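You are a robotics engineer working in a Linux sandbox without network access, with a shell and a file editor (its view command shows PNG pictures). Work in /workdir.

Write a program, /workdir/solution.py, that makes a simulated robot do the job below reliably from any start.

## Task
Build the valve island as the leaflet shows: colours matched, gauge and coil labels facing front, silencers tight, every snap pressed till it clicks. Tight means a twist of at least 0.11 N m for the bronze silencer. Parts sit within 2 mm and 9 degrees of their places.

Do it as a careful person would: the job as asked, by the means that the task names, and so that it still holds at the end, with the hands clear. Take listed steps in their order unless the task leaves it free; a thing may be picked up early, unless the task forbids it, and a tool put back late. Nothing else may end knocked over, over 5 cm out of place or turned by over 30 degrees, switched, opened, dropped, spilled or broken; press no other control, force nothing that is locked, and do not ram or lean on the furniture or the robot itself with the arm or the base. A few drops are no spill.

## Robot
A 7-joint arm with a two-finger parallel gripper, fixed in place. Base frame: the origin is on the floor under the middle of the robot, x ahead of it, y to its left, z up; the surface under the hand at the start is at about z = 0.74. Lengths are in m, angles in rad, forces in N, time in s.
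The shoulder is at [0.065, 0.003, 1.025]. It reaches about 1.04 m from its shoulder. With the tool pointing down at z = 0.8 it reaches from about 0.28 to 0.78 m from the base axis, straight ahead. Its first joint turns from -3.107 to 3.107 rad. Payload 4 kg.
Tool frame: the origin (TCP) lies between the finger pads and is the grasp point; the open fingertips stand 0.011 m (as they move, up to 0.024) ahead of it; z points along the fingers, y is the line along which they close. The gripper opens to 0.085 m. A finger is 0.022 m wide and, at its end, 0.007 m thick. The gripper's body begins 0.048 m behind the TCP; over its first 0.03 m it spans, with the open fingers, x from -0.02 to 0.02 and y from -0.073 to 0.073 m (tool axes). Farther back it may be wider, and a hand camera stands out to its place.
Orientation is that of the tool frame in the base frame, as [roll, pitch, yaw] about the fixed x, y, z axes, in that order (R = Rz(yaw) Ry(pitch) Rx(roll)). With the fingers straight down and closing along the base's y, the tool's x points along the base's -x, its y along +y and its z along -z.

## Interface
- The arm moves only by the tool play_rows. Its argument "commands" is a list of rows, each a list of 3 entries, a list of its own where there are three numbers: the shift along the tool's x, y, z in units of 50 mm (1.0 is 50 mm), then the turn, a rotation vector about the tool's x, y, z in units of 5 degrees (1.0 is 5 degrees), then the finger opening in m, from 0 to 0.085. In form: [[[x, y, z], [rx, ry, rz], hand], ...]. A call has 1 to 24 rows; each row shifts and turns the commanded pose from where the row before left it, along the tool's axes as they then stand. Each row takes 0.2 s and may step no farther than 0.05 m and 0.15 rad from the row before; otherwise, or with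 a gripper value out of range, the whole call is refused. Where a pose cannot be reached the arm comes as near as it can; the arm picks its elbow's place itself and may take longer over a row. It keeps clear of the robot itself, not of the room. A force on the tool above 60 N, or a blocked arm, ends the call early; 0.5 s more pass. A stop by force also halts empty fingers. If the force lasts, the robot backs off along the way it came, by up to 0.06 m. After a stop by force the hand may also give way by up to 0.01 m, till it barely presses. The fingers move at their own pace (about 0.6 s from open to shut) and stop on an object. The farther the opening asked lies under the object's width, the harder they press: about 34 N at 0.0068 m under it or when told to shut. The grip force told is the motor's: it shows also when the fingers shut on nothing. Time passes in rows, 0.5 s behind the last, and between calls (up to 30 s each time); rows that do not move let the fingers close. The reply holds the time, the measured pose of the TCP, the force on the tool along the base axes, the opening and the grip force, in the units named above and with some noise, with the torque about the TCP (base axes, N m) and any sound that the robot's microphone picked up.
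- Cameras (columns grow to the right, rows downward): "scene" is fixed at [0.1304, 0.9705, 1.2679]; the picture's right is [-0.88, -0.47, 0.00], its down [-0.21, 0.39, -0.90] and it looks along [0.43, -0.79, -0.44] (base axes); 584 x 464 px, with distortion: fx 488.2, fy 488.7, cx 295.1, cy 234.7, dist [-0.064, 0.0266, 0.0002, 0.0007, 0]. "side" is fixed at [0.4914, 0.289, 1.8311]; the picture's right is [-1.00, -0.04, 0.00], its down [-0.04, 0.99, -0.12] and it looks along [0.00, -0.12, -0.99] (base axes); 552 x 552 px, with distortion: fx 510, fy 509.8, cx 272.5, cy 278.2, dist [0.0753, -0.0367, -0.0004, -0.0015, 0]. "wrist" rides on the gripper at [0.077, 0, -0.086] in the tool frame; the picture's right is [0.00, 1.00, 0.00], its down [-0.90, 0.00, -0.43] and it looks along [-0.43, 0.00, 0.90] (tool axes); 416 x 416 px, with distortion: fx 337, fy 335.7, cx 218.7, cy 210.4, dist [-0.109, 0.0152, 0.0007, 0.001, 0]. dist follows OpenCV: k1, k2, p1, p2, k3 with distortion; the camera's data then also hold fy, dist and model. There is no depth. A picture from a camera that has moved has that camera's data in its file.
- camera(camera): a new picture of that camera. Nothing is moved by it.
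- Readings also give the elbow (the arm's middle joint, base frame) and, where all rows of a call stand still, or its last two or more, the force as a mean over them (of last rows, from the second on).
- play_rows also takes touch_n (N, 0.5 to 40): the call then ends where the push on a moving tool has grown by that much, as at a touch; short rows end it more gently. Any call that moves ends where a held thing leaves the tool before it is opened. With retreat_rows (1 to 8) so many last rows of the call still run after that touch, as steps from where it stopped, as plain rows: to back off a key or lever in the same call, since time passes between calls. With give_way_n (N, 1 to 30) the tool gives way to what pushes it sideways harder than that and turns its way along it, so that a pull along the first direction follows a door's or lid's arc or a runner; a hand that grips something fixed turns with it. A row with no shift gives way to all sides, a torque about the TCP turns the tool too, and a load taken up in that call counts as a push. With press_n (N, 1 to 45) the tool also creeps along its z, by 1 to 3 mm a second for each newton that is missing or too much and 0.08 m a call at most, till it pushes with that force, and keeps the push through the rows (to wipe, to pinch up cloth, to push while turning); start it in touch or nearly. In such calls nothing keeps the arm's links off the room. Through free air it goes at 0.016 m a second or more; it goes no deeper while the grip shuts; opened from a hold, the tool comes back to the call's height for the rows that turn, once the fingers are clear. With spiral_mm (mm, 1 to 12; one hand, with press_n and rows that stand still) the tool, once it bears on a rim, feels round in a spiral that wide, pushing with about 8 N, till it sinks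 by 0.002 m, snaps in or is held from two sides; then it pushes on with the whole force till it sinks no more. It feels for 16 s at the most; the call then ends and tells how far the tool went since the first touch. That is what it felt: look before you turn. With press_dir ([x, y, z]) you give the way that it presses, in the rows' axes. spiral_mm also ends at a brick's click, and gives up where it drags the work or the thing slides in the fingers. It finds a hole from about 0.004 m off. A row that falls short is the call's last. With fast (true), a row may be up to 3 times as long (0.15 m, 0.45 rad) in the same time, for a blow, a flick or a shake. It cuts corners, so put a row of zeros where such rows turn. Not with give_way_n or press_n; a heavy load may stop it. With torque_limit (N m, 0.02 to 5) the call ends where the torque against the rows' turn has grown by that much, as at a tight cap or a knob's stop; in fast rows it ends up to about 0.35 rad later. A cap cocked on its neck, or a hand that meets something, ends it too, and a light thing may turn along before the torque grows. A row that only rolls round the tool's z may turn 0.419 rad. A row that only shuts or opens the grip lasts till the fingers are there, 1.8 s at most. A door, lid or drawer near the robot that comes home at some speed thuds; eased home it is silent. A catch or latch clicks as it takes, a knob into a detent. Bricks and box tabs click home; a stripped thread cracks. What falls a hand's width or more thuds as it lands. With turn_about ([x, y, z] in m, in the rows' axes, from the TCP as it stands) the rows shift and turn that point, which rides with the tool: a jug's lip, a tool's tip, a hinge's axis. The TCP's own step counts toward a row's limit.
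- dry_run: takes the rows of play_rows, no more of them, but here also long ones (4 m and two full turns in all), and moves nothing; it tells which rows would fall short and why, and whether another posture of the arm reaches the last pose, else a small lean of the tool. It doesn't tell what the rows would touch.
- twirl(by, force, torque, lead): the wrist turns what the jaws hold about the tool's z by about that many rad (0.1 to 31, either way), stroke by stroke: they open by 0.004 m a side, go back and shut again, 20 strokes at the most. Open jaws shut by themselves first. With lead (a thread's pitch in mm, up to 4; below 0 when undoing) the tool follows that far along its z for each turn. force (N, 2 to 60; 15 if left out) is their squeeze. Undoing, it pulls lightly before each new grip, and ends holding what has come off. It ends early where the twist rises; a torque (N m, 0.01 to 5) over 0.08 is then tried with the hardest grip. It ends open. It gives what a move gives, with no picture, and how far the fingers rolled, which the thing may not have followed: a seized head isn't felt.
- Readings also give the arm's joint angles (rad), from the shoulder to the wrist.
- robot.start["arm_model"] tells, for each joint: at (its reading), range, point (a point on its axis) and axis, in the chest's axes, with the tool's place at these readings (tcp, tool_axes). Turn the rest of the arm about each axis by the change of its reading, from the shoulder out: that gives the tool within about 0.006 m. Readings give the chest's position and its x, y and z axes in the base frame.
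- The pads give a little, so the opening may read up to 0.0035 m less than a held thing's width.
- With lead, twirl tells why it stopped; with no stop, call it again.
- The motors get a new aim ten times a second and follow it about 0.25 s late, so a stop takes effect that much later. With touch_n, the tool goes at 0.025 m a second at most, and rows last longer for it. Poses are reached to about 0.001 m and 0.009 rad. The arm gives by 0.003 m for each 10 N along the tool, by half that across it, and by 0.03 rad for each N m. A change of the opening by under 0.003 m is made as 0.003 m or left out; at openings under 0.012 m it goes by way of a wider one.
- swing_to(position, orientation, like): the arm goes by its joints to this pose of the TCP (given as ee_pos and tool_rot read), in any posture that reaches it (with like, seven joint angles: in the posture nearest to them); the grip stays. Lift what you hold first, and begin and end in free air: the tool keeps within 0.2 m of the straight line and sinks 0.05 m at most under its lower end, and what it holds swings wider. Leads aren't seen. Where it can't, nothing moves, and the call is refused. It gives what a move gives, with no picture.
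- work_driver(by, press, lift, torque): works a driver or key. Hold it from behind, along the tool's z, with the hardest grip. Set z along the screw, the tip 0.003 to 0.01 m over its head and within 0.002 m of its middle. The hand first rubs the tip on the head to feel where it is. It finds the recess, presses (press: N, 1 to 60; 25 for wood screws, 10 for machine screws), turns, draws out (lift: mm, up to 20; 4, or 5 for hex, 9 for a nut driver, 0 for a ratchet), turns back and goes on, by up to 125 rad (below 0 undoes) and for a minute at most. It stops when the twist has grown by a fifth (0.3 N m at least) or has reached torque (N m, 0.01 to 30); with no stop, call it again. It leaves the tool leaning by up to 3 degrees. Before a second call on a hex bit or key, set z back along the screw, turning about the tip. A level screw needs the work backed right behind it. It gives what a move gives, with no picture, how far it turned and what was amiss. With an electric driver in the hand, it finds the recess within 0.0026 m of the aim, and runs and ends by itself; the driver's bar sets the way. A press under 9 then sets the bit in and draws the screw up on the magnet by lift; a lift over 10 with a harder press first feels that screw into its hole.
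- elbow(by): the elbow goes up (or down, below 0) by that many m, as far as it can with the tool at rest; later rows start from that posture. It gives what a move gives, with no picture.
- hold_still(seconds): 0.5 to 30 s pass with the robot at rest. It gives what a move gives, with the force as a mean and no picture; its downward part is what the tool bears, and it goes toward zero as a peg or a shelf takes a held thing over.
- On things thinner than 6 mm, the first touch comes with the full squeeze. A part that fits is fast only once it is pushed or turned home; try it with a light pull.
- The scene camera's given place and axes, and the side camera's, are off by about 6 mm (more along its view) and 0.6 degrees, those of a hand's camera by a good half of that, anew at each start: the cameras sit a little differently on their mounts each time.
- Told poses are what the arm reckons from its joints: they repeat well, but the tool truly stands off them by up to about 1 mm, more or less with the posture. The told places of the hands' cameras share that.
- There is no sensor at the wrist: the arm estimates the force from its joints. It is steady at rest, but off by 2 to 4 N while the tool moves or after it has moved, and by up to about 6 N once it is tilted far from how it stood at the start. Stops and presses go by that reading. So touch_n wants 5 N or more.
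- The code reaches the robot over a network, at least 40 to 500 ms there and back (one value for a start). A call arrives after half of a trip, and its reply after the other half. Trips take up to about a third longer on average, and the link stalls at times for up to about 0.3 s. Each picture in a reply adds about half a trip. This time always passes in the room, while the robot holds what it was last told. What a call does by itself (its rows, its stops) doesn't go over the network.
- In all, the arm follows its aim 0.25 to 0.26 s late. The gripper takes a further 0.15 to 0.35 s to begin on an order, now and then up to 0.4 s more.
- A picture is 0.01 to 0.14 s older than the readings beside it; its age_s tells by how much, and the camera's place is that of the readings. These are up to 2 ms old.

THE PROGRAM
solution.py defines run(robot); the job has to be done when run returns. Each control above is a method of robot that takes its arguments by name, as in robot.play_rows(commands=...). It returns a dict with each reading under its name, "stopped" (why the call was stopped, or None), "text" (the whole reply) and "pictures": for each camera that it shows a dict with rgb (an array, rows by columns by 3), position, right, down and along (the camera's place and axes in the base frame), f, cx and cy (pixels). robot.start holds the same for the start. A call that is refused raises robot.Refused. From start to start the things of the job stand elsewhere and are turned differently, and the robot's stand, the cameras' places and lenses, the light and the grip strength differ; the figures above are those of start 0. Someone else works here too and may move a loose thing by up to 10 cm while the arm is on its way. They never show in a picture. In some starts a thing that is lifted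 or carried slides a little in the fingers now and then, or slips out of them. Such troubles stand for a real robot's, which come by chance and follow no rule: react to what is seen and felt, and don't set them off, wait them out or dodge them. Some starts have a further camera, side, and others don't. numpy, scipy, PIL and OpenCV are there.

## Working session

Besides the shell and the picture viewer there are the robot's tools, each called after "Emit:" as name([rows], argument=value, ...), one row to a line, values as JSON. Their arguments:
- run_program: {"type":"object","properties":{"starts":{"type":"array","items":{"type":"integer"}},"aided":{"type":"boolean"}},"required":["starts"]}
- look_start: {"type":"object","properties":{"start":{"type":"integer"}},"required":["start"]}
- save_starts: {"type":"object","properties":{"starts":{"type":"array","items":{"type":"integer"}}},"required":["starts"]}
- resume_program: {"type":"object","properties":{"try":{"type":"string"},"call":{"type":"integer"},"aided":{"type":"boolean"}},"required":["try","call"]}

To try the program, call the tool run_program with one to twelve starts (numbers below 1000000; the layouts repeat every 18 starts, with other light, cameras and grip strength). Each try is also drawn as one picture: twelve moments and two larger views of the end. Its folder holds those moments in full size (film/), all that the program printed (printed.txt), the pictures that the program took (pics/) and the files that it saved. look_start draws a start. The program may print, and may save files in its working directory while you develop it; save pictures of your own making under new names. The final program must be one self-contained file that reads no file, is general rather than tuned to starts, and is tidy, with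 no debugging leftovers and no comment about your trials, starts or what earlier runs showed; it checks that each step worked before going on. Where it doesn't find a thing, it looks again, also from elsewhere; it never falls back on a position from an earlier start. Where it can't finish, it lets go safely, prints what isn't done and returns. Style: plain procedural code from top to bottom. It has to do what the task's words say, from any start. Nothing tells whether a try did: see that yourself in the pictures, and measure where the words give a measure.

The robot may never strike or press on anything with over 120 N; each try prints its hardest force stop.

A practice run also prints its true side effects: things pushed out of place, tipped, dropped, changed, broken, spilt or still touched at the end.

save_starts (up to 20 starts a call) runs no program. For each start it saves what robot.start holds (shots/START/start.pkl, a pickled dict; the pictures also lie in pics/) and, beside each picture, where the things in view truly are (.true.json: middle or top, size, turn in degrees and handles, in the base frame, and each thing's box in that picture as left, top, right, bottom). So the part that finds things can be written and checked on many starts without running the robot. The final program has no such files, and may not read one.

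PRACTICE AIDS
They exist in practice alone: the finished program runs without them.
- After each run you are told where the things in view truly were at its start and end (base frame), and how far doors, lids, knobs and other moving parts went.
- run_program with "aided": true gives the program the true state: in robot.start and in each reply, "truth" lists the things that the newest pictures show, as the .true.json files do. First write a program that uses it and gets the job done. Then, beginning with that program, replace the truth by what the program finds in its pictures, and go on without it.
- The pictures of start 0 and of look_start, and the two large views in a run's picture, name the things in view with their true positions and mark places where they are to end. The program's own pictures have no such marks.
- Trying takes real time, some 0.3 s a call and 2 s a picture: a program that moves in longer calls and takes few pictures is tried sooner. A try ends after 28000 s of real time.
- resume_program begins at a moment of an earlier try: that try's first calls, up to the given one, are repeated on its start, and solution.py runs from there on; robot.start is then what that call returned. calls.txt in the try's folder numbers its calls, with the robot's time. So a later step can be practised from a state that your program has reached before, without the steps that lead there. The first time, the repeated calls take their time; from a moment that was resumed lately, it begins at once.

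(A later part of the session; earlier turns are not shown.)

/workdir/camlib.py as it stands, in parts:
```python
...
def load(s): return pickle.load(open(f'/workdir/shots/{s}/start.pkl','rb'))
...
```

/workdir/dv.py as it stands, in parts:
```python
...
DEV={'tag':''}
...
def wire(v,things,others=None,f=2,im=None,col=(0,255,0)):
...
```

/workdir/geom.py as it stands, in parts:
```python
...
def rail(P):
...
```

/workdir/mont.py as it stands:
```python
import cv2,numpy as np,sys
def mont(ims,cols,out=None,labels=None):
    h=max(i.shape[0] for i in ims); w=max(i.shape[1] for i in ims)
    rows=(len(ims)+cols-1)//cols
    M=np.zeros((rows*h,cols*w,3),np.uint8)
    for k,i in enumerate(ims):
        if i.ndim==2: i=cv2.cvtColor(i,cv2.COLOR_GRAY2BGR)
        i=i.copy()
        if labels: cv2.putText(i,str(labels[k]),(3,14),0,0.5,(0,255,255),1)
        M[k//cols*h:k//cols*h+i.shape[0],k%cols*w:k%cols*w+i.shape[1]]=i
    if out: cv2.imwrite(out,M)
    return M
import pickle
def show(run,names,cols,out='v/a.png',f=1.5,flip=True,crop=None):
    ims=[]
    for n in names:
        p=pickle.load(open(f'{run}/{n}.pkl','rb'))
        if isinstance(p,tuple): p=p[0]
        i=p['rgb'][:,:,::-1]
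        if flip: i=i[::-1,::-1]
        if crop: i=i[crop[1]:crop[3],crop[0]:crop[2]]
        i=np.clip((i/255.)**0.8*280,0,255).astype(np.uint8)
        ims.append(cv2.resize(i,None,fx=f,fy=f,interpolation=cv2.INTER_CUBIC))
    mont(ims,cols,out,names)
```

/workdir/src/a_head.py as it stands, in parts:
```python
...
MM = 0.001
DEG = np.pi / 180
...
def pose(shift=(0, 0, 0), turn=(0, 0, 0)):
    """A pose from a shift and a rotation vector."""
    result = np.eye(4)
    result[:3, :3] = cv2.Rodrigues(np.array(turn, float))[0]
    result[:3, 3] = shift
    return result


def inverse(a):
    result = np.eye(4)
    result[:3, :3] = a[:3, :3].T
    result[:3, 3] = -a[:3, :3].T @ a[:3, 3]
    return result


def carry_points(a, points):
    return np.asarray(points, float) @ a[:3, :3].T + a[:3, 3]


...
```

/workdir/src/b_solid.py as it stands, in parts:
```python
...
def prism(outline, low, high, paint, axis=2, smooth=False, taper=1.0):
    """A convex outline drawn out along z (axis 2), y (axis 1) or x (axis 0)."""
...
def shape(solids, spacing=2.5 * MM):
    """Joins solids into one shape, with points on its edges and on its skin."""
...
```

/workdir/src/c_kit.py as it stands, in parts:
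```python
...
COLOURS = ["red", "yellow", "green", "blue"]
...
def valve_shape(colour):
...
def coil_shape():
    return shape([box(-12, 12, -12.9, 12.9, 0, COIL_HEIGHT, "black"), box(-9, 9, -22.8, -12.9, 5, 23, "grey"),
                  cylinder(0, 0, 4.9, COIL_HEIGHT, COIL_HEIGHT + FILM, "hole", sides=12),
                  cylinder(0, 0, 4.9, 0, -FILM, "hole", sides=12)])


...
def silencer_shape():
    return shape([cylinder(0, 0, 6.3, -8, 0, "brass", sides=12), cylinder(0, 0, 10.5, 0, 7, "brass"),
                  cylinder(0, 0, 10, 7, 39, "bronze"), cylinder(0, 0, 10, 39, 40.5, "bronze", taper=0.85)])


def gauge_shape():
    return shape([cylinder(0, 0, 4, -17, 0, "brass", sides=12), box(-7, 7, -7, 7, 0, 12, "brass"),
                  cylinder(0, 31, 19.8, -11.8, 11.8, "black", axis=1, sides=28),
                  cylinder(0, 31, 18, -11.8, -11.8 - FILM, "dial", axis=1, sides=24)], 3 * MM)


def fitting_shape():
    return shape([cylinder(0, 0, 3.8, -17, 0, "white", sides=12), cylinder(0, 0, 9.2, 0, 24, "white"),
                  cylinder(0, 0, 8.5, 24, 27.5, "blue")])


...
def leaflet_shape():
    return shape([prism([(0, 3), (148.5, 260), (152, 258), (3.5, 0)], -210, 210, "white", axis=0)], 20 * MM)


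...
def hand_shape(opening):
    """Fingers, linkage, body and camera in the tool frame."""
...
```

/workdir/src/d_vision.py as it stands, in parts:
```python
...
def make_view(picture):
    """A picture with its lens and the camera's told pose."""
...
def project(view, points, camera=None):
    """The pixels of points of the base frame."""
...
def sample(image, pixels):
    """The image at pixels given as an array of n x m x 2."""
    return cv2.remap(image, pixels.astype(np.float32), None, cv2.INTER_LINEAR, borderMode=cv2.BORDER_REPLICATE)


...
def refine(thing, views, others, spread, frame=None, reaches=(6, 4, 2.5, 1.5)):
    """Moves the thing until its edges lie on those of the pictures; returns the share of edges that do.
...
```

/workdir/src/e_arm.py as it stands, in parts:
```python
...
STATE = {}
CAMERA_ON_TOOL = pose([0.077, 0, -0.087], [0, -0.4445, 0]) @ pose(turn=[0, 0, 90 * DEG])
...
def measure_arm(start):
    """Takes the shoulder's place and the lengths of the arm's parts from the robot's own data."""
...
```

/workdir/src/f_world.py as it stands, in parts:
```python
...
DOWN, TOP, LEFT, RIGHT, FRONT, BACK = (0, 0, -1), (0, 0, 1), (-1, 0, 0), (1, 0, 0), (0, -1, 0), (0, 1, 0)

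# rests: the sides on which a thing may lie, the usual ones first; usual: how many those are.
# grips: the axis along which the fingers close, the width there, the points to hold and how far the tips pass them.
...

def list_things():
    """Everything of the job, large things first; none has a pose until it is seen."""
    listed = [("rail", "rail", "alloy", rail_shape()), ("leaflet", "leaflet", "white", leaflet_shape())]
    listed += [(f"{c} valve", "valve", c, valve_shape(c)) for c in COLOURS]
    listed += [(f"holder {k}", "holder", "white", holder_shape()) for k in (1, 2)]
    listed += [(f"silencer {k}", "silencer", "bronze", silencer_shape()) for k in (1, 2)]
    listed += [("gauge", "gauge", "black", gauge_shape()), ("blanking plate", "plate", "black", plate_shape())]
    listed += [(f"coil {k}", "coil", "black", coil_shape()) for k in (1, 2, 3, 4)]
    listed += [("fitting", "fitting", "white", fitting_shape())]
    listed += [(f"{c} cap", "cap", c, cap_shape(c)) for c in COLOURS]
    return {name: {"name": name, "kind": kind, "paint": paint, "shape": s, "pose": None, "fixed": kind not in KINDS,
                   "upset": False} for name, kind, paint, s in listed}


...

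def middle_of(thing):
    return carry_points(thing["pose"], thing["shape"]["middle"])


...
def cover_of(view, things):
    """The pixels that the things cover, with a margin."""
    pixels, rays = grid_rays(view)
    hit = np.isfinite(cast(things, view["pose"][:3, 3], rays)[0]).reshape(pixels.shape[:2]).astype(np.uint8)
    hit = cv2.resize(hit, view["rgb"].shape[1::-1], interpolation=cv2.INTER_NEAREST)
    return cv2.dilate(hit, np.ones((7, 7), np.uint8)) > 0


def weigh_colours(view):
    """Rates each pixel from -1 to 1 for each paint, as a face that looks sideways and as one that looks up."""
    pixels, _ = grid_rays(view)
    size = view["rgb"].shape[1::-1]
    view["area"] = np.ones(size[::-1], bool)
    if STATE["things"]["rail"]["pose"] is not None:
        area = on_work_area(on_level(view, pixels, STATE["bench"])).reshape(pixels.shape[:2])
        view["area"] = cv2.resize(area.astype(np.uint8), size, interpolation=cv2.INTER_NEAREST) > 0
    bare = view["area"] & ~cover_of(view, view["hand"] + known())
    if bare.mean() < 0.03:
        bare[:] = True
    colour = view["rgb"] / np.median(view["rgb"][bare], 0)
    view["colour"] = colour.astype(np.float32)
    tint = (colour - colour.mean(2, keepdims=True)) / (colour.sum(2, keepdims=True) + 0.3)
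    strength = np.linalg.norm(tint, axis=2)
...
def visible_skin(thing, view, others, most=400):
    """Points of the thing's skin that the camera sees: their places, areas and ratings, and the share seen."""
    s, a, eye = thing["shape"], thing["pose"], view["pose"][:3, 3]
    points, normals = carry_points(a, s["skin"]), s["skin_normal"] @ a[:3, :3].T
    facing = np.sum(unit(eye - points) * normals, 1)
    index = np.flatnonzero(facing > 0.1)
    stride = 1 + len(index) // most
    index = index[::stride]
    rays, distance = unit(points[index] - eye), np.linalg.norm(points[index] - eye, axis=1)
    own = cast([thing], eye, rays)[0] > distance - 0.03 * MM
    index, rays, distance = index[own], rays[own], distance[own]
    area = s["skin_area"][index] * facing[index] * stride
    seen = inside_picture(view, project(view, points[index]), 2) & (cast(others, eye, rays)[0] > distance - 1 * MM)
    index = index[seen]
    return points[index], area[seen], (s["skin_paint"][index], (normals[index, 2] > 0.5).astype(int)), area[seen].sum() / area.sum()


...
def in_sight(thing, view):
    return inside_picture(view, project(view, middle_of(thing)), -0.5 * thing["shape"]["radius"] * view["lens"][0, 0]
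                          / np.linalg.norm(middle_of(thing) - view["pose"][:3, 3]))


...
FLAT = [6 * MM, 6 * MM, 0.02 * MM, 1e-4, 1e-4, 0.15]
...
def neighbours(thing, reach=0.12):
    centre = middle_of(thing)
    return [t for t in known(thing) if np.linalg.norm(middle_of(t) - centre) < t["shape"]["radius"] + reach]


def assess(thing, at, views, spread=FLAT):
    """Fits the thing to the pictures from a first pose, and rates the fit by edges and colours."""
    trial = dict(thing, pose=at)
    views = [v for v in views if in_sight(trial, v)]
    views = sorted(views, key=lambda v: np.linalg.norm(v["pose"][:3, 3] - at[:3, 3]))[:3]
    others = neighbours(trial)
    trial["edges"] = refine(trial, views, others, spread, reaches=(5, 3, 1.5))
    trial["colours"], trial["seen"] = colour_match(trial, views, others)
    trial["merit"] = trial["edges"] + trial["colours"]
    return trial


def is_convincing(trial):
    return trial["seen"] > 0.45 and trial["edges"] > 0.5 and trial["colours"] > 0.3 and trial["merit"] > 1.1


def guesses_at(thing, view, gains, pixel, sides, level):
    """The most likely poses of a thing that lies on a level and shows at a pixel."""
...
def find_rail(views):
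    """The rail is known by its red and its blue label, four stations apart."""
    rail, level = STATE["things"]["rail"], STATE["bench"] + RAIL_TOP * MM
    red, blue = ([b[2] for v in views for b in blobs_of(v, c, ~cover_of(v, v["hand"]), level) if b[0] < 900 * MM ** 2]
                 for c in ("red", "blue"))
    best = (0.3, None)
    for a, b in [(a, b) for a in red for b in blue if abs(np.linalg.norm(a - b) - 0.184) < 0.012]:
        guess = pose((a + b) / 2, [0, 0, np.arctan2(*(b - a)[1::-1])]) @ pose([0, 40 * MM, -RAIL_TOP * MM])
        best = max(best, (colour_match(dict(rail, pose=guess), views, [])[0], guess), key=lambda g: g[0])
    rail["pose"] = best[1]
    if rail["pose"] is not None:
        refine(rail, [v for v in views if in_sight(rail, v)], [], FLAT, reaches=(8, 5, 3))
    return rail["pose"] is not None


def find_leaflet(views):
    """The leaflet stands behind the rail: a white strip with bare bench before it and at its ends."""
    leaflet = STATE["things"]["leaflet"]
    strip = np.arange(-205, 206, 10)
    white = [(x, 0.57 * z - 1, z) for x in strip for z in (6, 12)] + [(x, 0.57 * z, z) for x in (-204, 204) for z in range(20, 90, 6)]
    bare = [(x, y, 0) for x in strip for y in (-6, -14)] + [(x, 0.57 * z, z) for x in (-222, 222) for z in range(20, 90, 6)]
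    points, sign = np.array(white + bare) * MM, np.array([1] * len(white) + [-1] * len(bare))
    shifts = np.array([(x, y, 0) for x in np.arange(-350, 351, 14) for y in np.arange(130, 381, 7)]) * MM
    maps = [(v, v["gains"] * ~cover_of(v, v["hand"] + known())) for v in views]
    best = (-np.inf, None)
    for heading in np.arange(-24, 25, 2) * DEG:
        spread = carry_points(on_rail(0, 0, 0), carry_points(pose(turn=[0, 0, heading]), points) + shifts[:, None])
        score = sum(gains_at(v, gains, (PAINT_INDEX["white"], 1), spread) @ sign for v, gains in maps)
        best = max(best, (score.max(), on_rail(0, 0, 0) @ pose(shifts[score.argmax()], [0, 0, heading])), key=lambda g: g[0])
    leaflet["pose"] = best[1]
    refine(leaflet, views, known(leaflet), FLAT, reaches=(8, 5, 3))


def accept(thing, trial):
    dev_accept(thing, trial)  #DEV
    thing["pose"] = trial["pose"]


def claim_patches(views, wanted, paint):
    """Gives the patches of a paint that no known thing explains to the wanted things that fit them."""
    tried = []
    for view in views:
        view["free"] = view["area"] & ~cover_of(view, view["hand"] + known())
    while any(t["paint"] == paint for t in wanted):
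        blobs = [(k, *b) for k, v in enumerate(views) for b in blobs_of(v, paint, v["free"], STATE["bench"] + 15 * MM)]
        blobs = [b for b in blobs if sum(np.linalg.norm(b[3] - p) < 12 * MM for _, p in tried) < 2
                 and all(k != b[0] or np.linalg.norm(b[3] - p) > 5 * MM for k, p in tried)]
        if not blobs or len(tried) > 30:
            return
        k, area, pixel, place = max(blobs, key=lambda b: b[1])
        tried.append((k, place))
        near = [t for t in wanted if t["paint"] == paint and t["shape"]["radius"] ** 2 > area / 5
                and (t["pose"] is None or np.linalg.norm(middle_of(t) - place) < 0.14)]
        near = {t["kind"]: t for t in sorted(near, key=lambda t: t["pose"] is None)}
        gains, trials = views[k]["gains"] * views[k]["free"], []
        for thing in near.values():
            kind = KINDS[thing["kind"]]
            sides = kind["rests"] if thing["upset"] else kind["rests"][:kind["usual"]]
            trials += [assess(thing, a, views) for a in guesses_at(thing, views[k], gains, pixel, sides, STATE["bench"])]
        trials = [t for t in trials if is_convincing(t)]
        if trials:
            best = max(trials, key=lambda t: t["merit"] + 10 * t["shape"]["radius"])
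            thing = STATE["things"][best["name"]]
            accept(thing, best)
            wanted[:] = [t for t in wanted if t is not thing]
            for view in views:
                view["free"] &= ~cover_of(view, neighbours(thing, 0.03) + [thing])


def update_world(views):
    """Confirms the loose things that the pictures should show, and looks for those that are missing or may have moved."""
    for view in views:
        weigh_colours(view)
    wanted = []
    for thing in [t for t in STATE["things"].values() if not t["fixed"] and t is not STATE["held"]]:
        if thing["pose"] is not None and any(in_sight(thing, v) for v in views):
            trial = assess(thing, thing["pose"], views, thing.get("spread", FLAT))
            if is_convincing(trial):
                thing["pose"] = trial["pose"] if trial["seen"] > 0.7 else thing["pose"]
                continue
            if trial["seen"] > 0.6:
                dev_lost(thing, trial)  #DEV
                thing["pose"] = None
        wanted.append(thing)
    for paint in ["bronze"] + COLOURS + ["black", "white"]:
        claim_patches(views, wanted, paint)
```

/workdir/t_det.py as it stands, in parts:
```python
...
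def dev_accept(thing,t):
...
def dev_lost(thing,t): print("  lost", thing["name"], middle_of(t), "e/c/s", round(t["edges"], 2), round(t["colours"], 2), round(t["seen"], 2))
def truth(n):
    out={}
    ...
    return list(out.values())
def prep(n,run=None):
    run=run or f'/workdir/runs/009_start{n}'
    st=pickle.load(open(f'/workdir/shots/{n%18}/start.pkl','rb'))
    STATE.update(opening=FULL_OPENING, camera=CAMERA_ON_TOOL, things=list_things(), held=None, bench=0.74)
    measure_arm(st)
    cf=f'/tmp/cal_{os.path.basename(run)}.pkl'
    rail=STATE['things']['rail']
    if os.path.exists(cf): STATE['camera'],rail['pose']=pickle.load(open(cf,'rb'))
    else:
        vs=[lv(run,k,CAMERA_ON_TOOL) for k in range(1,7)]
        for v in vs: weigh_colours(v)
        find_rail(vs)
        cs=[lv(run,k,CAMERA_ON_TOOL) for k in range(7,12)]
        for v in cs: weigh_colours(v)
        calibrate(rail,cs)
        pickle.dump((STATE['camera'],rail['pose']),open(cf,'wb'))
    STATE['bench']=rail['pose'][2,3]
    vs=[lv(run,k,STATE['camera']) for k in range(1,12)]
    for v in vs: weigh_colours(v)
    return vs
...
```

View /workdir/v/a.png

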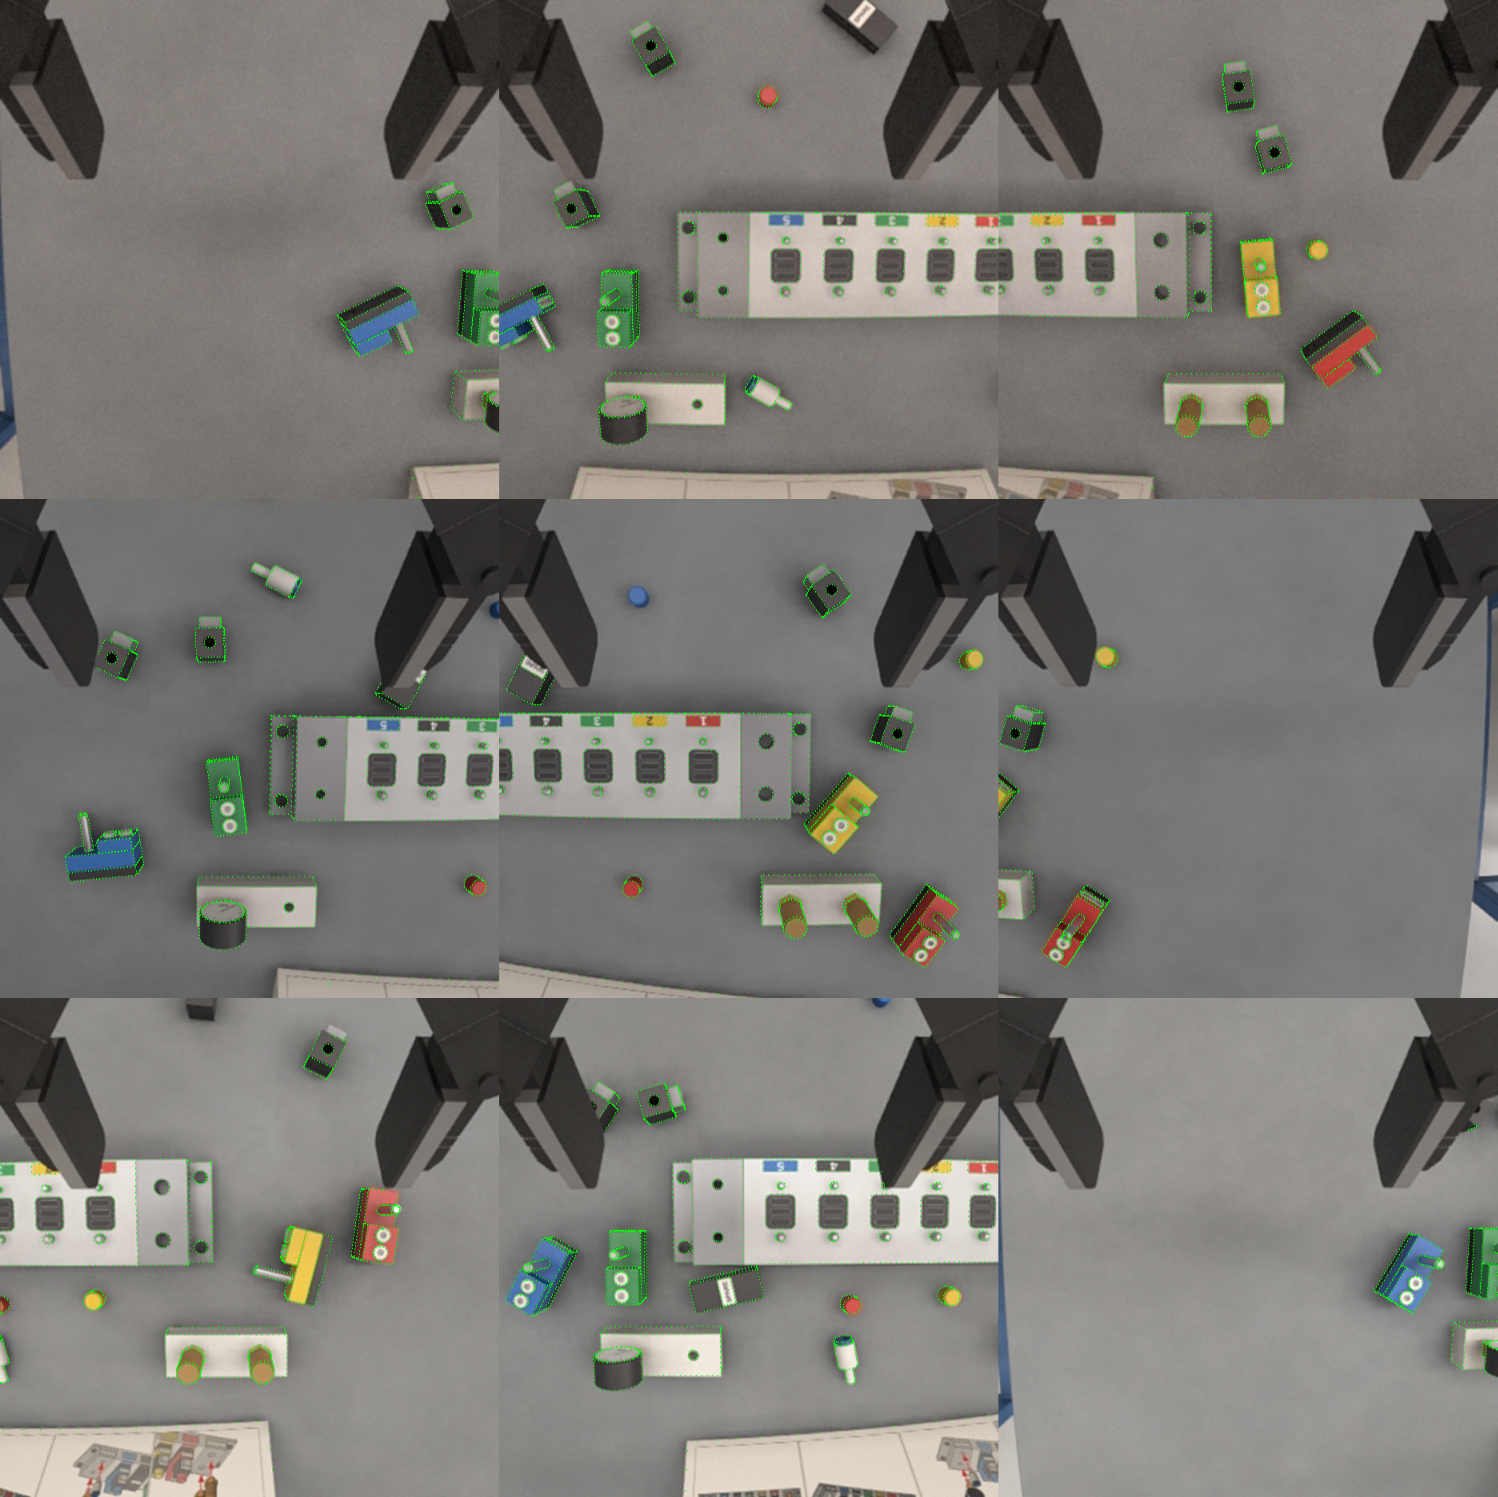

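```bash
cd /workdir && cat > /tmp/d.py <<'EOF'
exec(open('/workdir/t_det.py').read().split("if __name__")[0])
for n,name,xy,yaw in [(12,'blanking plate',(0.411,0.177),141),(14,'blue cap',(0.483,-0.019),0),(17,'blue cap',(0.382,0.208),0)]:
    vs=prep(n); W=pickle.load(open(f'/tmp/world{n}.pkl','rb'))
    for k,p in W.items(): STATE['things'][k]['pose']=p
    t=STATE['things'][name]; a=pose([*xy,STATE['bench']],[0,0,yaw*DEG])
    ims=[]
    for v in vs:
        if in_sight(dict(t,pose=a),v):
            r=assess(t,a,[v]); print(n,v['n'],middle_of(r),[round(float(r[k]),2) for k in('edges','colours','seen')])
            px=project(v,a[:3,3]).astype(int); im=wire(v,[r],v['hand'],f=3); im=cv2.copyMakeBorder(im,200,200,200,200,0)
            ims.append(im[px[1]*3+80:px[1]*3+320,px[0]*3+80:px[0]*3+320])
    r=assess(t,a,vs); print('all',[round(float(r[k]),2) for k in('edges','colours','seen')])
    mont(ims,6,f'/tmp/m{n}.png')
mont([cv2.imread(f'/tmp/m{n}.png') for n in (12,14,17)],1,'v/a.png')
EOF
python /tmp/d.py
```

```text
12 1 [0.413  0.1765 0.7492] [0.82, 0.91, 0.73]
12 2 [0.4125 0.177  0.7492] [0.94, 0.89, 1.0]
12 5 [0.4122 0.1767 0.7492] [0.93, 0.91, 0.57]
12 6 [0.411  0.177  0.7492] [0.0, 0.0, 0.0]
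12 7 [0.4105 0.1772 0.7492] [0.8, 0.58, 0.06]
12 9 [0.4122 0.1758 0.7492] [0.94, 1.0, 0.32]
12 11 [0.411  0.177  0.7492] [0.0, 0.0, 0.0]
all [0.86, 0.96, 0.32]
14 2 [ 0.484  -0.0182  0.7465] [0.94, 1.17, 1.0]
14 3 [ 0.4839 -0.0174  0.7465] [0.96, 0.99, 0.66]
14 4 [ 0.483  -0.019   0.7465] [0.0, 0.0, 0.0]
14 5 [ 0.4836 -0.0183  0.7465] [0.97, 1.13, 1.0]
14 7 [ 0.483  -0.019   0.7465] [0.0, 0.0, 0.0]
14 8 [ 0.4825 -0.0194  0.7465] [1.0, 0.94, 0.07]
14 9 [ 0.4835 -0.0184  0.7465] [1.0, 1.05, 1.0]
14 10 [ 0.483  -0.019   0.7465] [0.0, 0.0, 0.0]
14 11 [ 0.4833 -0.0188  0.7465] [1.0, 1.03, 1.0]
all [1.0, 0.94, 0.07]
17 2 [0.3841 0.2072 0.7457] [0.97, 1.04, 1.0]
17 3 [0.3829 0.208  0.7457] [0.97, 1.08, 1.0]
17 4 [0.382  0.208  0.7457] [0.0, 0.0, 0.0]
17 5 [0.382  0.208  0.7457] [0.0, 0.0, 0.0]
17 7 [0.382  0.208  0.7457] [0.0, 0.0, 0.0]
17 9 [0.3827 0.2082 0.7457] [1.0, 0.98, 0.39]
17 11 [0.382  0.208  0.7457] [0.0, 0.0, 0.0]
all [1.0, 0.98, 0.39]
```

View /workdir/v/a.png

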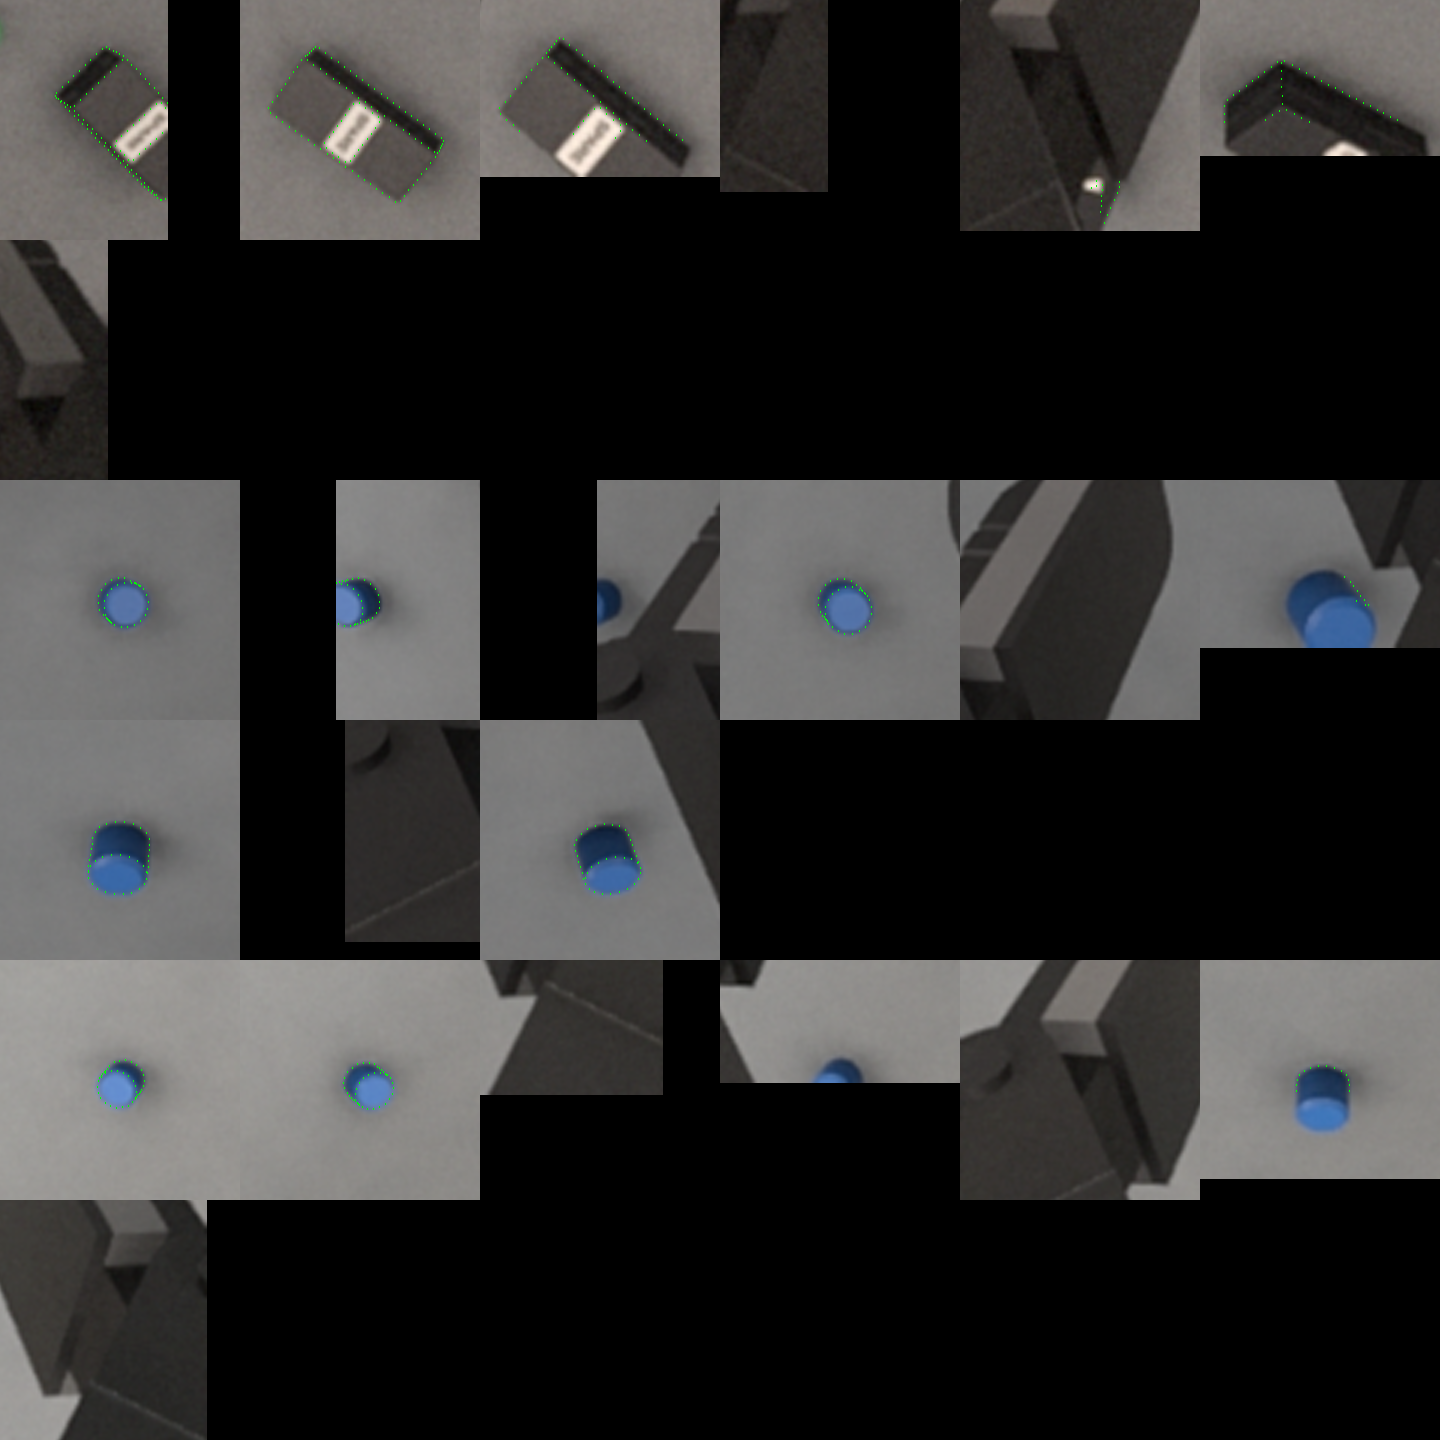

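```bash
cd /workdir && python - <<'EOF'
p='src/f_world.py';s=open(p).read()

a=s.index('# rests: the sides');b=s.index('def list_things')
s=s[:a]+'''# rests: the sides on which a thing may lie; usual: how many of them are tried unless it has fallen.
# stand: the height of its lowest point over the bench when it stands upright in a holder.
# grips: the axis along which the fingers close, the width there, the points to hold and how far the tips pass them.
# entry: the height over its seat at which a part first meets the island; sits: where it stays before it is pushed.
# push: the force that takes it home; crown: where the fingertips can press on it.
KINDS = {
    "valve": {"rests": [DOWN, LEFT, RIGHT, BACK, (0, -0.73, 0.68), (0, 0.49, 0.87)], "usual": 3, "round": False,
              "grips": [(0, 28, [(0, 8, 19), (0, 16, 24), (0, 0, 17), (0, -14, 16)], 9), (1, 64, [(0, 0, 14)], 9),
                        (2, 38, [(0, 16, 19)], 9)],
              "entry": 8.5, "sits": 1.5, "push": 28, "crown": (0, 8, 38)},
    "plate": {"rests": [DOWN, TOP, LEFT, RIGHT], "usual": 1, "round": False,
              "grips": [(0, 28, [(0, 0, 10), (0, 12, 10), (0, -12, 10)], 7), (1, 64, [(0, 0, 9.5)], 6),
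                        (2, 17, [(0, 0, 8.5)], 9)],
              "entry": 8.5, "sits": 1.5, "push": 28, "crown": (0, 0, 17)},
    "coil": {"rests": [DOWN, TOP, LEFT, RIGHT, BACK, FRONT], "usual": 1, "round": False,
             "grips": [(0, 24, [(0, 0, 16), (0, 0, 22)], 9), (1, 36, [(0, -5, 14), (0, -5, 21)], 6), (2, 28, [(0, 0, 14)], 9)],
             "entry": 35, "sits": 0, "push": 8},
    "cap": {"rests": [DOWN, TOP, FRONT], "usual": 1, "round": True,
            "grips": [(0, 17, [(0, 0, 8)], 6)],
            "entry": 7.5, "sits": 1.5, "push": 18, "crown": (0, 0, 13)},
    "silencer": {"rests": [DOWN, FRONT, TOP], "usual": 1, "stand": 16, "round": True,
                 "grips": [(0, 20, [(0, 0, 29), (0, 0, 23)], 9)],
                 "entry": 8, "sits": 5.3, "push": 6},
    "gauge": {"rests": [DOWN, BACK, FRONT, (0.94, 0, -0.33), (-0.94, 0, -0.33)], "usual": 1, "stand": 7, "round": False,
              "grips": [(1, 24, [(0, 0, 31)], 9), (0, 40, [(0, 0, 31)], 9)],
              "entry": 17, "sits": 1, "push": 26, "crown": (0, 0, 51)},
    "fitting": {"rests": [FRONT, TOP], "usual": 1, "round": True,
                "grips": [(0, 18.5, [(0, 0, 12)], 9)],
                "entry": 17, "sits": 1, "push": 24, "crown": (0, 0, 27.5)},
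    "holder": {"rests": [DOWN], "usual": 1, "round": False},
}


'''+s[b:]

a=s.index('    return {name: {"name": name');b=s.index('def middle_of')
s=s[:a]+'''    return {name: {"name": name, "kind": kind, "paint": paint, "shape": s, "pose": None, "sure": False,
                   "fixed": kind not in KINDS, "fallen": False, "misses": []} for name, kind, paint, s in listed}


def known(*but):
    """The things whose place is sure, but for the given ones."""
    return [t for t in STATE["things"].values() if t["sure"] and all(t["name"] != b["name"] for b in but)]


'''+s[b:]
s=s.replace('area[seen].sum() / area.sum()','area[seen].sum() / max(area.sum(), 1e-12)')
s=s.replace('''    if STATE["things"]["rail"]["pose"] is not None:
        area''','''    if STATE["things"]["rail"]["sure"]:
        area''')
s=s.replace('''    rail["pose"] = best[1]
    if rail["pose"] is not None:
        refine(rail, [v for v in views if in_sight(rail, v)], [], FLAT, reaches=(8, 5, 3))
    return rail["pose"] is not None
''','''    rail["pose"], rail["sure"] = best[1], best[1] is not None
    if rail["sure"]:
        refine(rail, [v for v in views if in_sight(rail, v)], [], FLAT, reaches=(8, 5, 3))
''')
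s=s.replace('''    leaflet["pose"] = best[1]
''','''    leaflet["pose"], leaflet["sure"] = best[1], True
''')
s=s.replace('''    views = [v for v in views if in_sight(trial, v)]
    views = sorted(views, key=lambda v: np.linalg.norm(v["pose"][:3, 3] - at[:3, 3]))[:3]
    others = neighbours(trial)
''','''    others = neighbours(trial)
    views = [v for v in views if in_sight(trial, v)]
    if len(views) > 3:
        views = sorted(views, key=lambda v: -visible_skin(trial, v, v["hand"] + others, 60)[3] ** 2
                       / np.linalg.norm(v["pose"][:3, 3] - at[:3, 3]))[:3]
''')
a=s.index('def accept(');b=s.index('def claim_patches')
s=s[:a]+s[b:]
a=s.index('        near = [t for t in wanted');
s=s[:a]+'''        near = [t for t in wanted if t["paint"] == paint and t["shape"]["radius"] ** 2 > area / 5
                and (not t["sure"] or np.linalg.norm(middle_of(t) - place) < 0.14)]
        near = {t["kind"]: t for t in sorted(near, key=lambda t: (not t["sure"], t["fallen"]))}
        gains, trials = views[k]["gains"] * views[k]["free"], []
        for thing in near.values():
            kind = KINDS[thing["kind"]]
            sides = kind["rests"] if thing["fallen"] else kind["rests"][:kind["usual"]]
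            trials += [assess(thing, a, views) for a in guesses_at(thing, views[k], gains, pixel, sides, STATE["bench"])]
        trials = [t for t in trials if is_convincing(t)]
        if trials:
            best = max(trials, key=lambda t: t["merit"] + 10 * t["shape"]["radius"])
            thing = STATE["things"][best["name"]]
            dev_accept(thing, best)  #DEV
            thing.update(pose=best["pose"], sure=True, seen_in=views)
            wanted[:] = [t for t in wanted if t is not thing]
            for view in views:
                view["free"] &= ~cover_of(view, [thing])


def update_world(views):
    """Confirms the loose things that the pictures should show, and looks for those that are missing or may have moved."""
    wanted = []
    for thing in [t for t in STATE["things"].values() if not t["fixed"]]:
        if thing["pose"] is not None and any(in_sight(thing, v) for v in views):
            trial = assess(thing, thing["pose"], views)
            if is_convincing(trial):
                thing.update(pose=trial["pose"] if trial["seen"] > 0.7 else thing["pose"], sure=True, seen_in=views)
                continue
            if trial["seen"] > 0.6:
                dev_lost(thing, trial)  #DEV
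                thing["sure"] = False
        wanted.append(thing)
    for paint in ["bronze"] + COLOURS + ["black", "white"]:
        claim_patches(views, wanted, paint)


'''
open(p,'w').write(s)

p='src/c_kit.py';s=open(p).read()
s=s.replace('''    return shape([prism([(0, 3), (148.5, 260), (152, 258), (3.5, 0)], -210, 210, "white", axis=0)], 20 * MM)''',
'''    strip = np.array([(0, 3), (14.85, 28.7), (18.35, 25.7), (3.5, 0)])
    return shape([prism(strip + (14.85 * k, 25.7 * k), -210, 210, "white", axis=0) for k in range(10)], 20 * MM)''')
open(p,'w').write(s)
s=open('t_det.py').read()
s=s.replace("STATE['bench']=rail","rail['sure']=True;STATE['bench']=rail")
open('t_det.py','w').write(s)
EOF
(python t_det.py 1 2 6 12 14 > /tmp/a.txt 2>&1 & python t_det.py 8 10 15 16 17 > /tmp/b.txt 2>&1; wait; cat /tmp/a.txt /tmp/b.txt | grep -v ^cal| grep -v "tilt=90"|grep -v holder)
python - <<'EOF'
exec(open('/workdir/dv.py').read())
import time
t=time.time();h=hand_shape(0.04);print(time.time()-t,len(h['points']),len(h['offsets']))
st=pickle.load(open('shots/0/start.pkl','rb'));measure_arm(st);print(STATE['shoulder'],STATE['lengths'],st['arm_model']['range'])
# rest sides from convex hulls
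from scipy.spatial import ConvexHull
for n,s in [('valve',valve_shape('red')),('gauge',gauge_shape()),('coil',coil_shape()),('sil',silencer_shape()),('fit',fitting_shape())]:
    H=ConvexHull(s['corners']); A={}
    for eq,sx in zip(H.equations,H.simplices):
        P=s['corners'][sx]; A[tuple(eq[:3].round(2)+0)]=A.get(tuple(eq[:3].round(2)+0),0)+np.linalg.norm(np.cross(P[1]-P[0],P[2]-P[0]))/2e-6
    print(n,[(tuple(map(float,k)),round(a)) for k,a in sorted(A.items(),key=lambda x:-x[1])[:11]])
EOF
```

```text
== 1 1.7 4.4 8.5 leaflet [0.023 0.177 0.   ] 2.3
    fitting [ 0.589 -0.08   0.749] (0.72, 0.77, 1.0)
== 2 1.6 4.5 8.5 leaflet [0.09  0.222 0.   ] 7.0
    fitting [0.734 0.055 0.75 ] (0.68, 0.77, 1.0)
== 6 1.5 4.3 8.1 leaflet [-0.064  0.207  0.   ] 9.2
    fitting [0.523 0.03  0.749] (0.76, 0.7, 1.0)
== 12 1.3 4.6 8.9 leaflet [0.083 0.218 0.   ] -1.2
    silencer 1 d=[ 1.8 -0.9  1. ] dyaw=0 tilt=0 (0.82, 0.97, 1.0)
    silencer 2 d=[ 1.6 -1.   1. ] dyaw=0 tilt=0 (0.59, 0.94, 1.0)
    coil 2 d=[ 1.8 -0.5  0.8] dyaw=-1 tilt=0 (0.84, 0.92, 1.0)
    fitting [0.763 0.097 0.75 ] (0.94, 0.86, 1.0)
== 14 1.4 4.4 10.8 leaflet [-0.082  0.237 -0.   ] -6.4
    fitting [ 0.464 -0.236  0.75 ] (1.0, 0.85, 1.0)
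== 8 1.7 4.1 9.0 leaflet [0.07  0.217 0.   ] -2.2
    fitting [0.751 0.224 0.749] (0.82, 0.77, 1.0)
== 10 1.4 4.4 9.5 leaflet [-0.095  0.205  0.   ] -8.0
    gauge d=[-0.7  0.6 -0.2] dyaw=-1 tilt=0 (0.61, 0.64, 1.0)
    blanking plate d=[-0.   2.   0.4] dyaw=-1 tilt=0 (0.8, 0.89, 1.0)
    coil 1 d=[ 0.2  2.3 -0.1] dyaw=0 tilt=0 (0.84, 0.91, 1.0)
    fitting [0.679 0.222 0.749] (0.79, 0.82, 1.0)
== 15 1.5 4.2 8.4 leaflet [-0.111  0.169  0.   ] -0.7
    blue valve d=[0.9 1.5 1. ] dyaw=-0 tilt=0 (0.91, 1.01, 1.0)
    gauge d=[0.2 2.  0.5] dyaw=0 tilt=0 (0.71, 0.74, 1.0)
    blanking plate d=[1.1 1.7 1. ] dyaw=0 tilt=0 (0.93, 0.91, 1.0)
    fitting [ 0.856 -0.197  0.75 ] (0.75, 0.64, 1.0)
== 16 1.4 4.5 8.4 leaflet [0.059 0.252 0.   ] 0.1
    fitting [0.678 0.205 0.75 ] (0.85, 0.82, 1.0)
== 17 1.5 4.7 10.4 leaflet [-0.03   0.217  0.   ] 3.2
    red valve d=[2.4 0.6 0.2] dyaw=2 tilt=0 (0.82, 0.84, 1.0)
    silencer 1 d=[ 2.1 -0.2 -0.1] dyaw=0 tilt=0 (0.8, 0.93, 1.0)
    silencer 2 d=[ 2.1 -0.5 -0.1] dyaw=0 tilt=0 (0.66, 0.97, 1.0)
    coil 1 d=[ 2.5 -0.3 -0.3] dyaw=-1 tilt=0 (0.98, 0.94, 1.0)
    coil 2 d=[ 2.2  0.4 -0.3] dyaw=0 tilt=0 (0.94, 0.94, 1.0)
    fitting [0.729 0.175 0.749] (0.88, 0.85, 1.0)
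    green cap d=[ 1.9 -0.1 -1.2] dyaw=0 tilt=0 (0.91, 0.8, 1.0)
0.04070281982421875 2561 104
[0.0601 0.0001 1.0249] [np.float64(0.4208120245430256), np.float64(0.31443113713498544), np.float64(0.30950016155084636)] [[-3.05433, 3.05433], [-2.19911, 2.19911], [-3.05433, 3.05433], [0.03491, 2.53073], [-3.05433, 3.05433], [-2.04204, 2.04204], [-3.05433, 3.05433]]
valve [((1.0, 0.0, 0.0), 2081), ((-1.0, 0.0, 0.0), 2081), ((0.0, 0.0, -1.0), 1774), ((0.0, 1.0, 0.0), 987), ((0.0, -0.92, 0.39), 497), ((0.0, -1.0, 0.0), 489), ((0.93, -0.12, 0.34), 455), ((-0.93, -0.12, 0.34), 455), ((-0.91, 0.0, 0.42), 377), ((0.91, 0.0, 0.42), 377), ((-0.09, 0.46, 0.89), 320)]
gauge [((0.0, 1.0, 0.0), 1232), ((0.0, -1.0, 0.0), 1018), ((-0.94, 0.0, -0.33), 597), ((0.94, 0.0, -0.33), 597), ((-0.85, 0.0, 0.53), 105), ((-0.94, 0.0, 0.33), 105), ((0.85, 0.0, 0.53), 105), ((0.99, 0.0, -0.11), 105), ((-0.33, 0.0, 0.94), 105), ((0.33, 0.0, 0.94), 105), ((0.53, 0.0, 0.85), 105)]
coil [((-1.0, 0.0, 0.0), 722), ((1.0, 0.0, 0.0), 722), ((0.0, 1.0, 0.0), 672), ((0.0, -1.0, 0.0), 324), ((0.0, 0.0, 1.0), 250), ((0.0, 0.0, -1.0), 250), ((-0.96, -0.29, 0.0), 238), ((0.96, -0.29, 0.0), 238), ((0.0, -0.45, 0.89), 233), ((0.0, -0.45, -0.89), 233), ((0.0, -0.01, -1.0), 95)]
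sil [((0.0, 0.0, 1.0), 227), ((0.0, 0.0, -1.0), 125), ((-0.89, -0.45, 0.02), 103), ((0.99, -0.16, 0.02), 103), ((-0.89, 0.45, 0.02), 103), ((0.89, -0.45, 0.02), 103), ((-0.45, -0.89, 0.02), 103), ((0.45, -0.89, 0.02), 103), ((-0.45, 0.89, 0.02), 103), ((0.89, 0.45, 0.02), 103), ((0.16, 0.99, 0.02), 103)]
fit [((0.0, 0.0, 1.0), 227), ((-0.89, -0.45, 0.0), 70), ((0.99, -0.16, 0.0), 70), ((-0.71, -0.71, 0.0), 70), ((0.71, -0.71, 0.0), 70), ((0.71, 0.71, 0.0), 70), ((0.89, -0.45, 0.0), 70), ((-0.89, 0.45, 0.0), 70), ((0.99, 0.16, 0.0), 70), ((0.16, 0.99, 0.0), 70), ((-0.45, 0.89, 0.0), 70)]
```

```bash
cd /workdir && sed -i 's/"rests": \[DOWN, LEFT, RIGHT, BACK, (0, -0.73, 0.68), (0, 0.49, 0.87)\]/"rests": [DOWN, LEFT, RIGHT, BACK, FRONT, (0, -0.92, 0.39), (0, 0.47, 0.88)]/' src/f_world.py && cat > /tmp/d.py <<'EOF'
exec(open('/workdir/t_det.py').read().split("if __name__")[0])
def patch(v,a,res=8):
    x,y=np.meshgrid((np.arange(24*res)+.5)/res-12,6-(np.arange(12*res)+.5)/res)
    P=carry_points(a,np.stack([x,y,0*x+17],-1)*MM)
    return sample(v['rgb'],project(v,P)).mean(2)
ims=[];lab=[];data=[]
for n in (1,2,6,8,10,12,14,15,16,17):
    vs=prep(n); W=pickle.load(open(f'/tmp/world{n}.pkl','rb'))
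    q=[t for t in truth(n) if 'plate' in t['name']][0]
    t=STATE['things']['blanking plate']; a=pose([*q['centre'][:2],STATE['bench']],[0,0,q['yaw']*DEG])
    for v in vs:
        if in_sight(dict(t,pose=a),v):
            r=assess(t,a,[v])
            if r['seen']>.9 and is_convincing(r):
                p=patch(v,r['pose']); d=np.linalg.norm(v['pose'][:3,3]-a[:3,3]); data.append((n,d,p)); 
cam=pickle.load(open('runs/007_start9/cal.pkl','rb'))[0]
q=[t for t in truth(9) if 'plate' in t['name']][0]
for nm in ['004_start9/blank0','005_start9/blank_c0','005_start9/blank_c1','005_start9/blank_c2']:
    p=pickle.load(open(f'runs/{nm}.pkl','rb'))
    if isinstance(p,tuple): p=p[0]
    v=make_view(p); v['pose']=v['told']@inverse(CAMERA_ON_TOOL)@cam
    r=dict(t,pose=pose([*q['centre'][:2],.7405],[0,0,q['yaw']*DEG])); e=refine(r,[v],[],[5*MM]*3+[1e-3,1e-3,.1],reaches=(12,8,5,3,1.5))
    data.append((9,np.linalg.norm(v['pose'][:3,3]-r['pose'][:3,3]),patch(v,r['pose'])));print(e)
pickle.dump(data,open('/tmp/labels.pkl','wb'))
data.sort(key=lambda d:d[1])
mont([np.clip((p-p.min())/(np.ptp(p))*255,0,255).astype(np.uint8) for n,d,p in data],7,'v/a.png',[f'{n} {d:.2f}' for n,d,p in data])
EOF
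python /tmp/d.py
```

```text
1.0
0.97435581952151
0.9621142200734303
1.0
```

View /workdir/v/a.png

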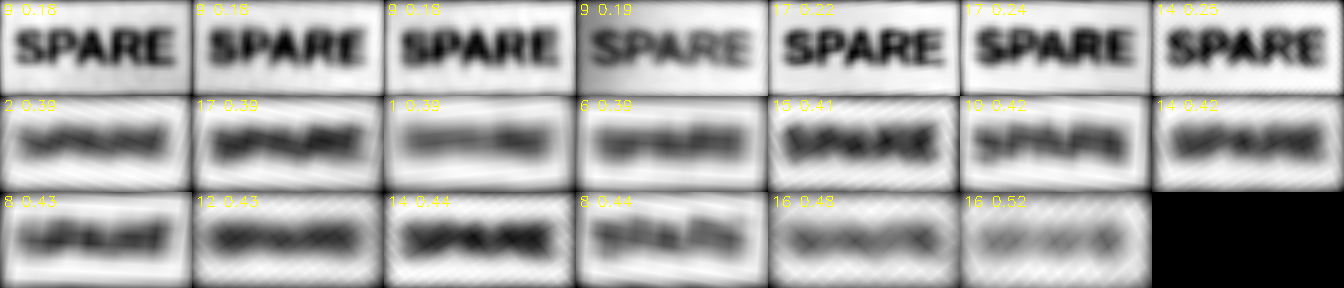

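```bash
cd /workdir && cat > /tmp/d.py <<'EOF'
import pickle,numpy as np,cv2
data=sorted(pickle.load(open('/tmp/labels.pkl','rb')),key=lambda d:d[1])
LET=[" ###  ####    #   ####  #####",
     "#     #   #  # #  #   # #    ",
     " ###  ####   # #  ####  #### ",
     "    # #     ##### #  #  #    ",
     " ###  #     #   # #   # #####"]
def t_font():
    return cv2.resize(np.array([[c=='#' for c in r] for r in LET],np.float32),(160,37),interpolation=cv2.INTER_AREA)
def t_put(font,th):
    im=np.zeros((200,600),np.uint8); cv2.putText(im,'SPARE',(10,150),font,4,255,th); x,y,w,h=cv2.boundingRect(im)
    return cv2.resize(im[y:y+h,x:x+w].astype(np.float32),(160,37),interpolation=cv2.INTER_AREA)
for name,T in [('font',t_font()),('simplex',t_put(0,14)),('duplex',t_put(2,12))]:
  for hp in (0,8):
    Tp=cv2.GaussianBlur(np.pad(T,4),(0,0),3)
    out=[]
    for n,d,p in data[:12]:
        p=-p[14:-14,2:-2]; U=Tp
        if hp: p=cv2.Sobel(p,cv2.CV_32F,1,0); U=cv2.Sobel(Tp,cv2.CV_32F,1,0)
        s=[cv2.matchTemplate(p,np.ascontiguousarray(q),cv2.TM_CCOEFF_NORMED).max() for q in (U,U[::-1,::-1]*(-1 if hp else 1))]
        out.append(f'{s[0]:.2f}/{s[0]-s[1]:+.2f}')
    print(name,hp,*out)
EOF
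python /tmp/d.py
```

```text
font 0 0.76/+0.38 0.70/+0.23 0.70/+0.24 0.59/+0.10 0.74/+0.33 0.73/+0.29 0.72/+0.26 0.50/+0.09 0.55/+0.16 0.46/+0.07 0.51/+0.13 0.59/+0.18
font 8 0.69/+0.33 0.67/+0.27 0.68/+0.28 0.66/+0.30 0.68/+0.32 0.66/+0.28 0.66/+0.32 0.37/+0.22 0.40/+0.21 0.24/+0.10 0.37/+0.23 0.45/+0.20
simplex 0 0.79/+0.35 0.74/+0.27 0.75/+0.25 0.67/+0.21 0.80/+0.35 0.76/+0.28 0.77/+0.28 0.56/+0.07 0.58/+0.10 0.52/+0.05 0.56/+0.09 0.61/+0.11
simplex 8 0.78/+0.41 0.71/+0.34 0.74/+0.34 0.69/+0.35 0.76/+0.39 0.69/+0.38 0.73/+0.39 0.30/+0.17 0.32/+0.21 0.20/+0.09 0.30/+0.18 0.37/+0.19
duplex 0 0.79/+0.33 0.76/+0.25 0.75/+0.23 0.68/+0.18 0.79/+0.32 0.76/+0.26 0.77/+0.25 0.53/+0.05 0.57/+0.09 0.49/+0.04 0.53/+0.07 0.60/+0.10
duplex 8 0.79/+0.38 0.74/+0.32 0.76/+0.31 0.72/+0.33 0.75/+0.35 0.72/+0.34 0.73/+0.35 0.32/+0.14 0.35/+0.16 0.21/+0.06 0.31/+0.13 0.38/+0.11
```

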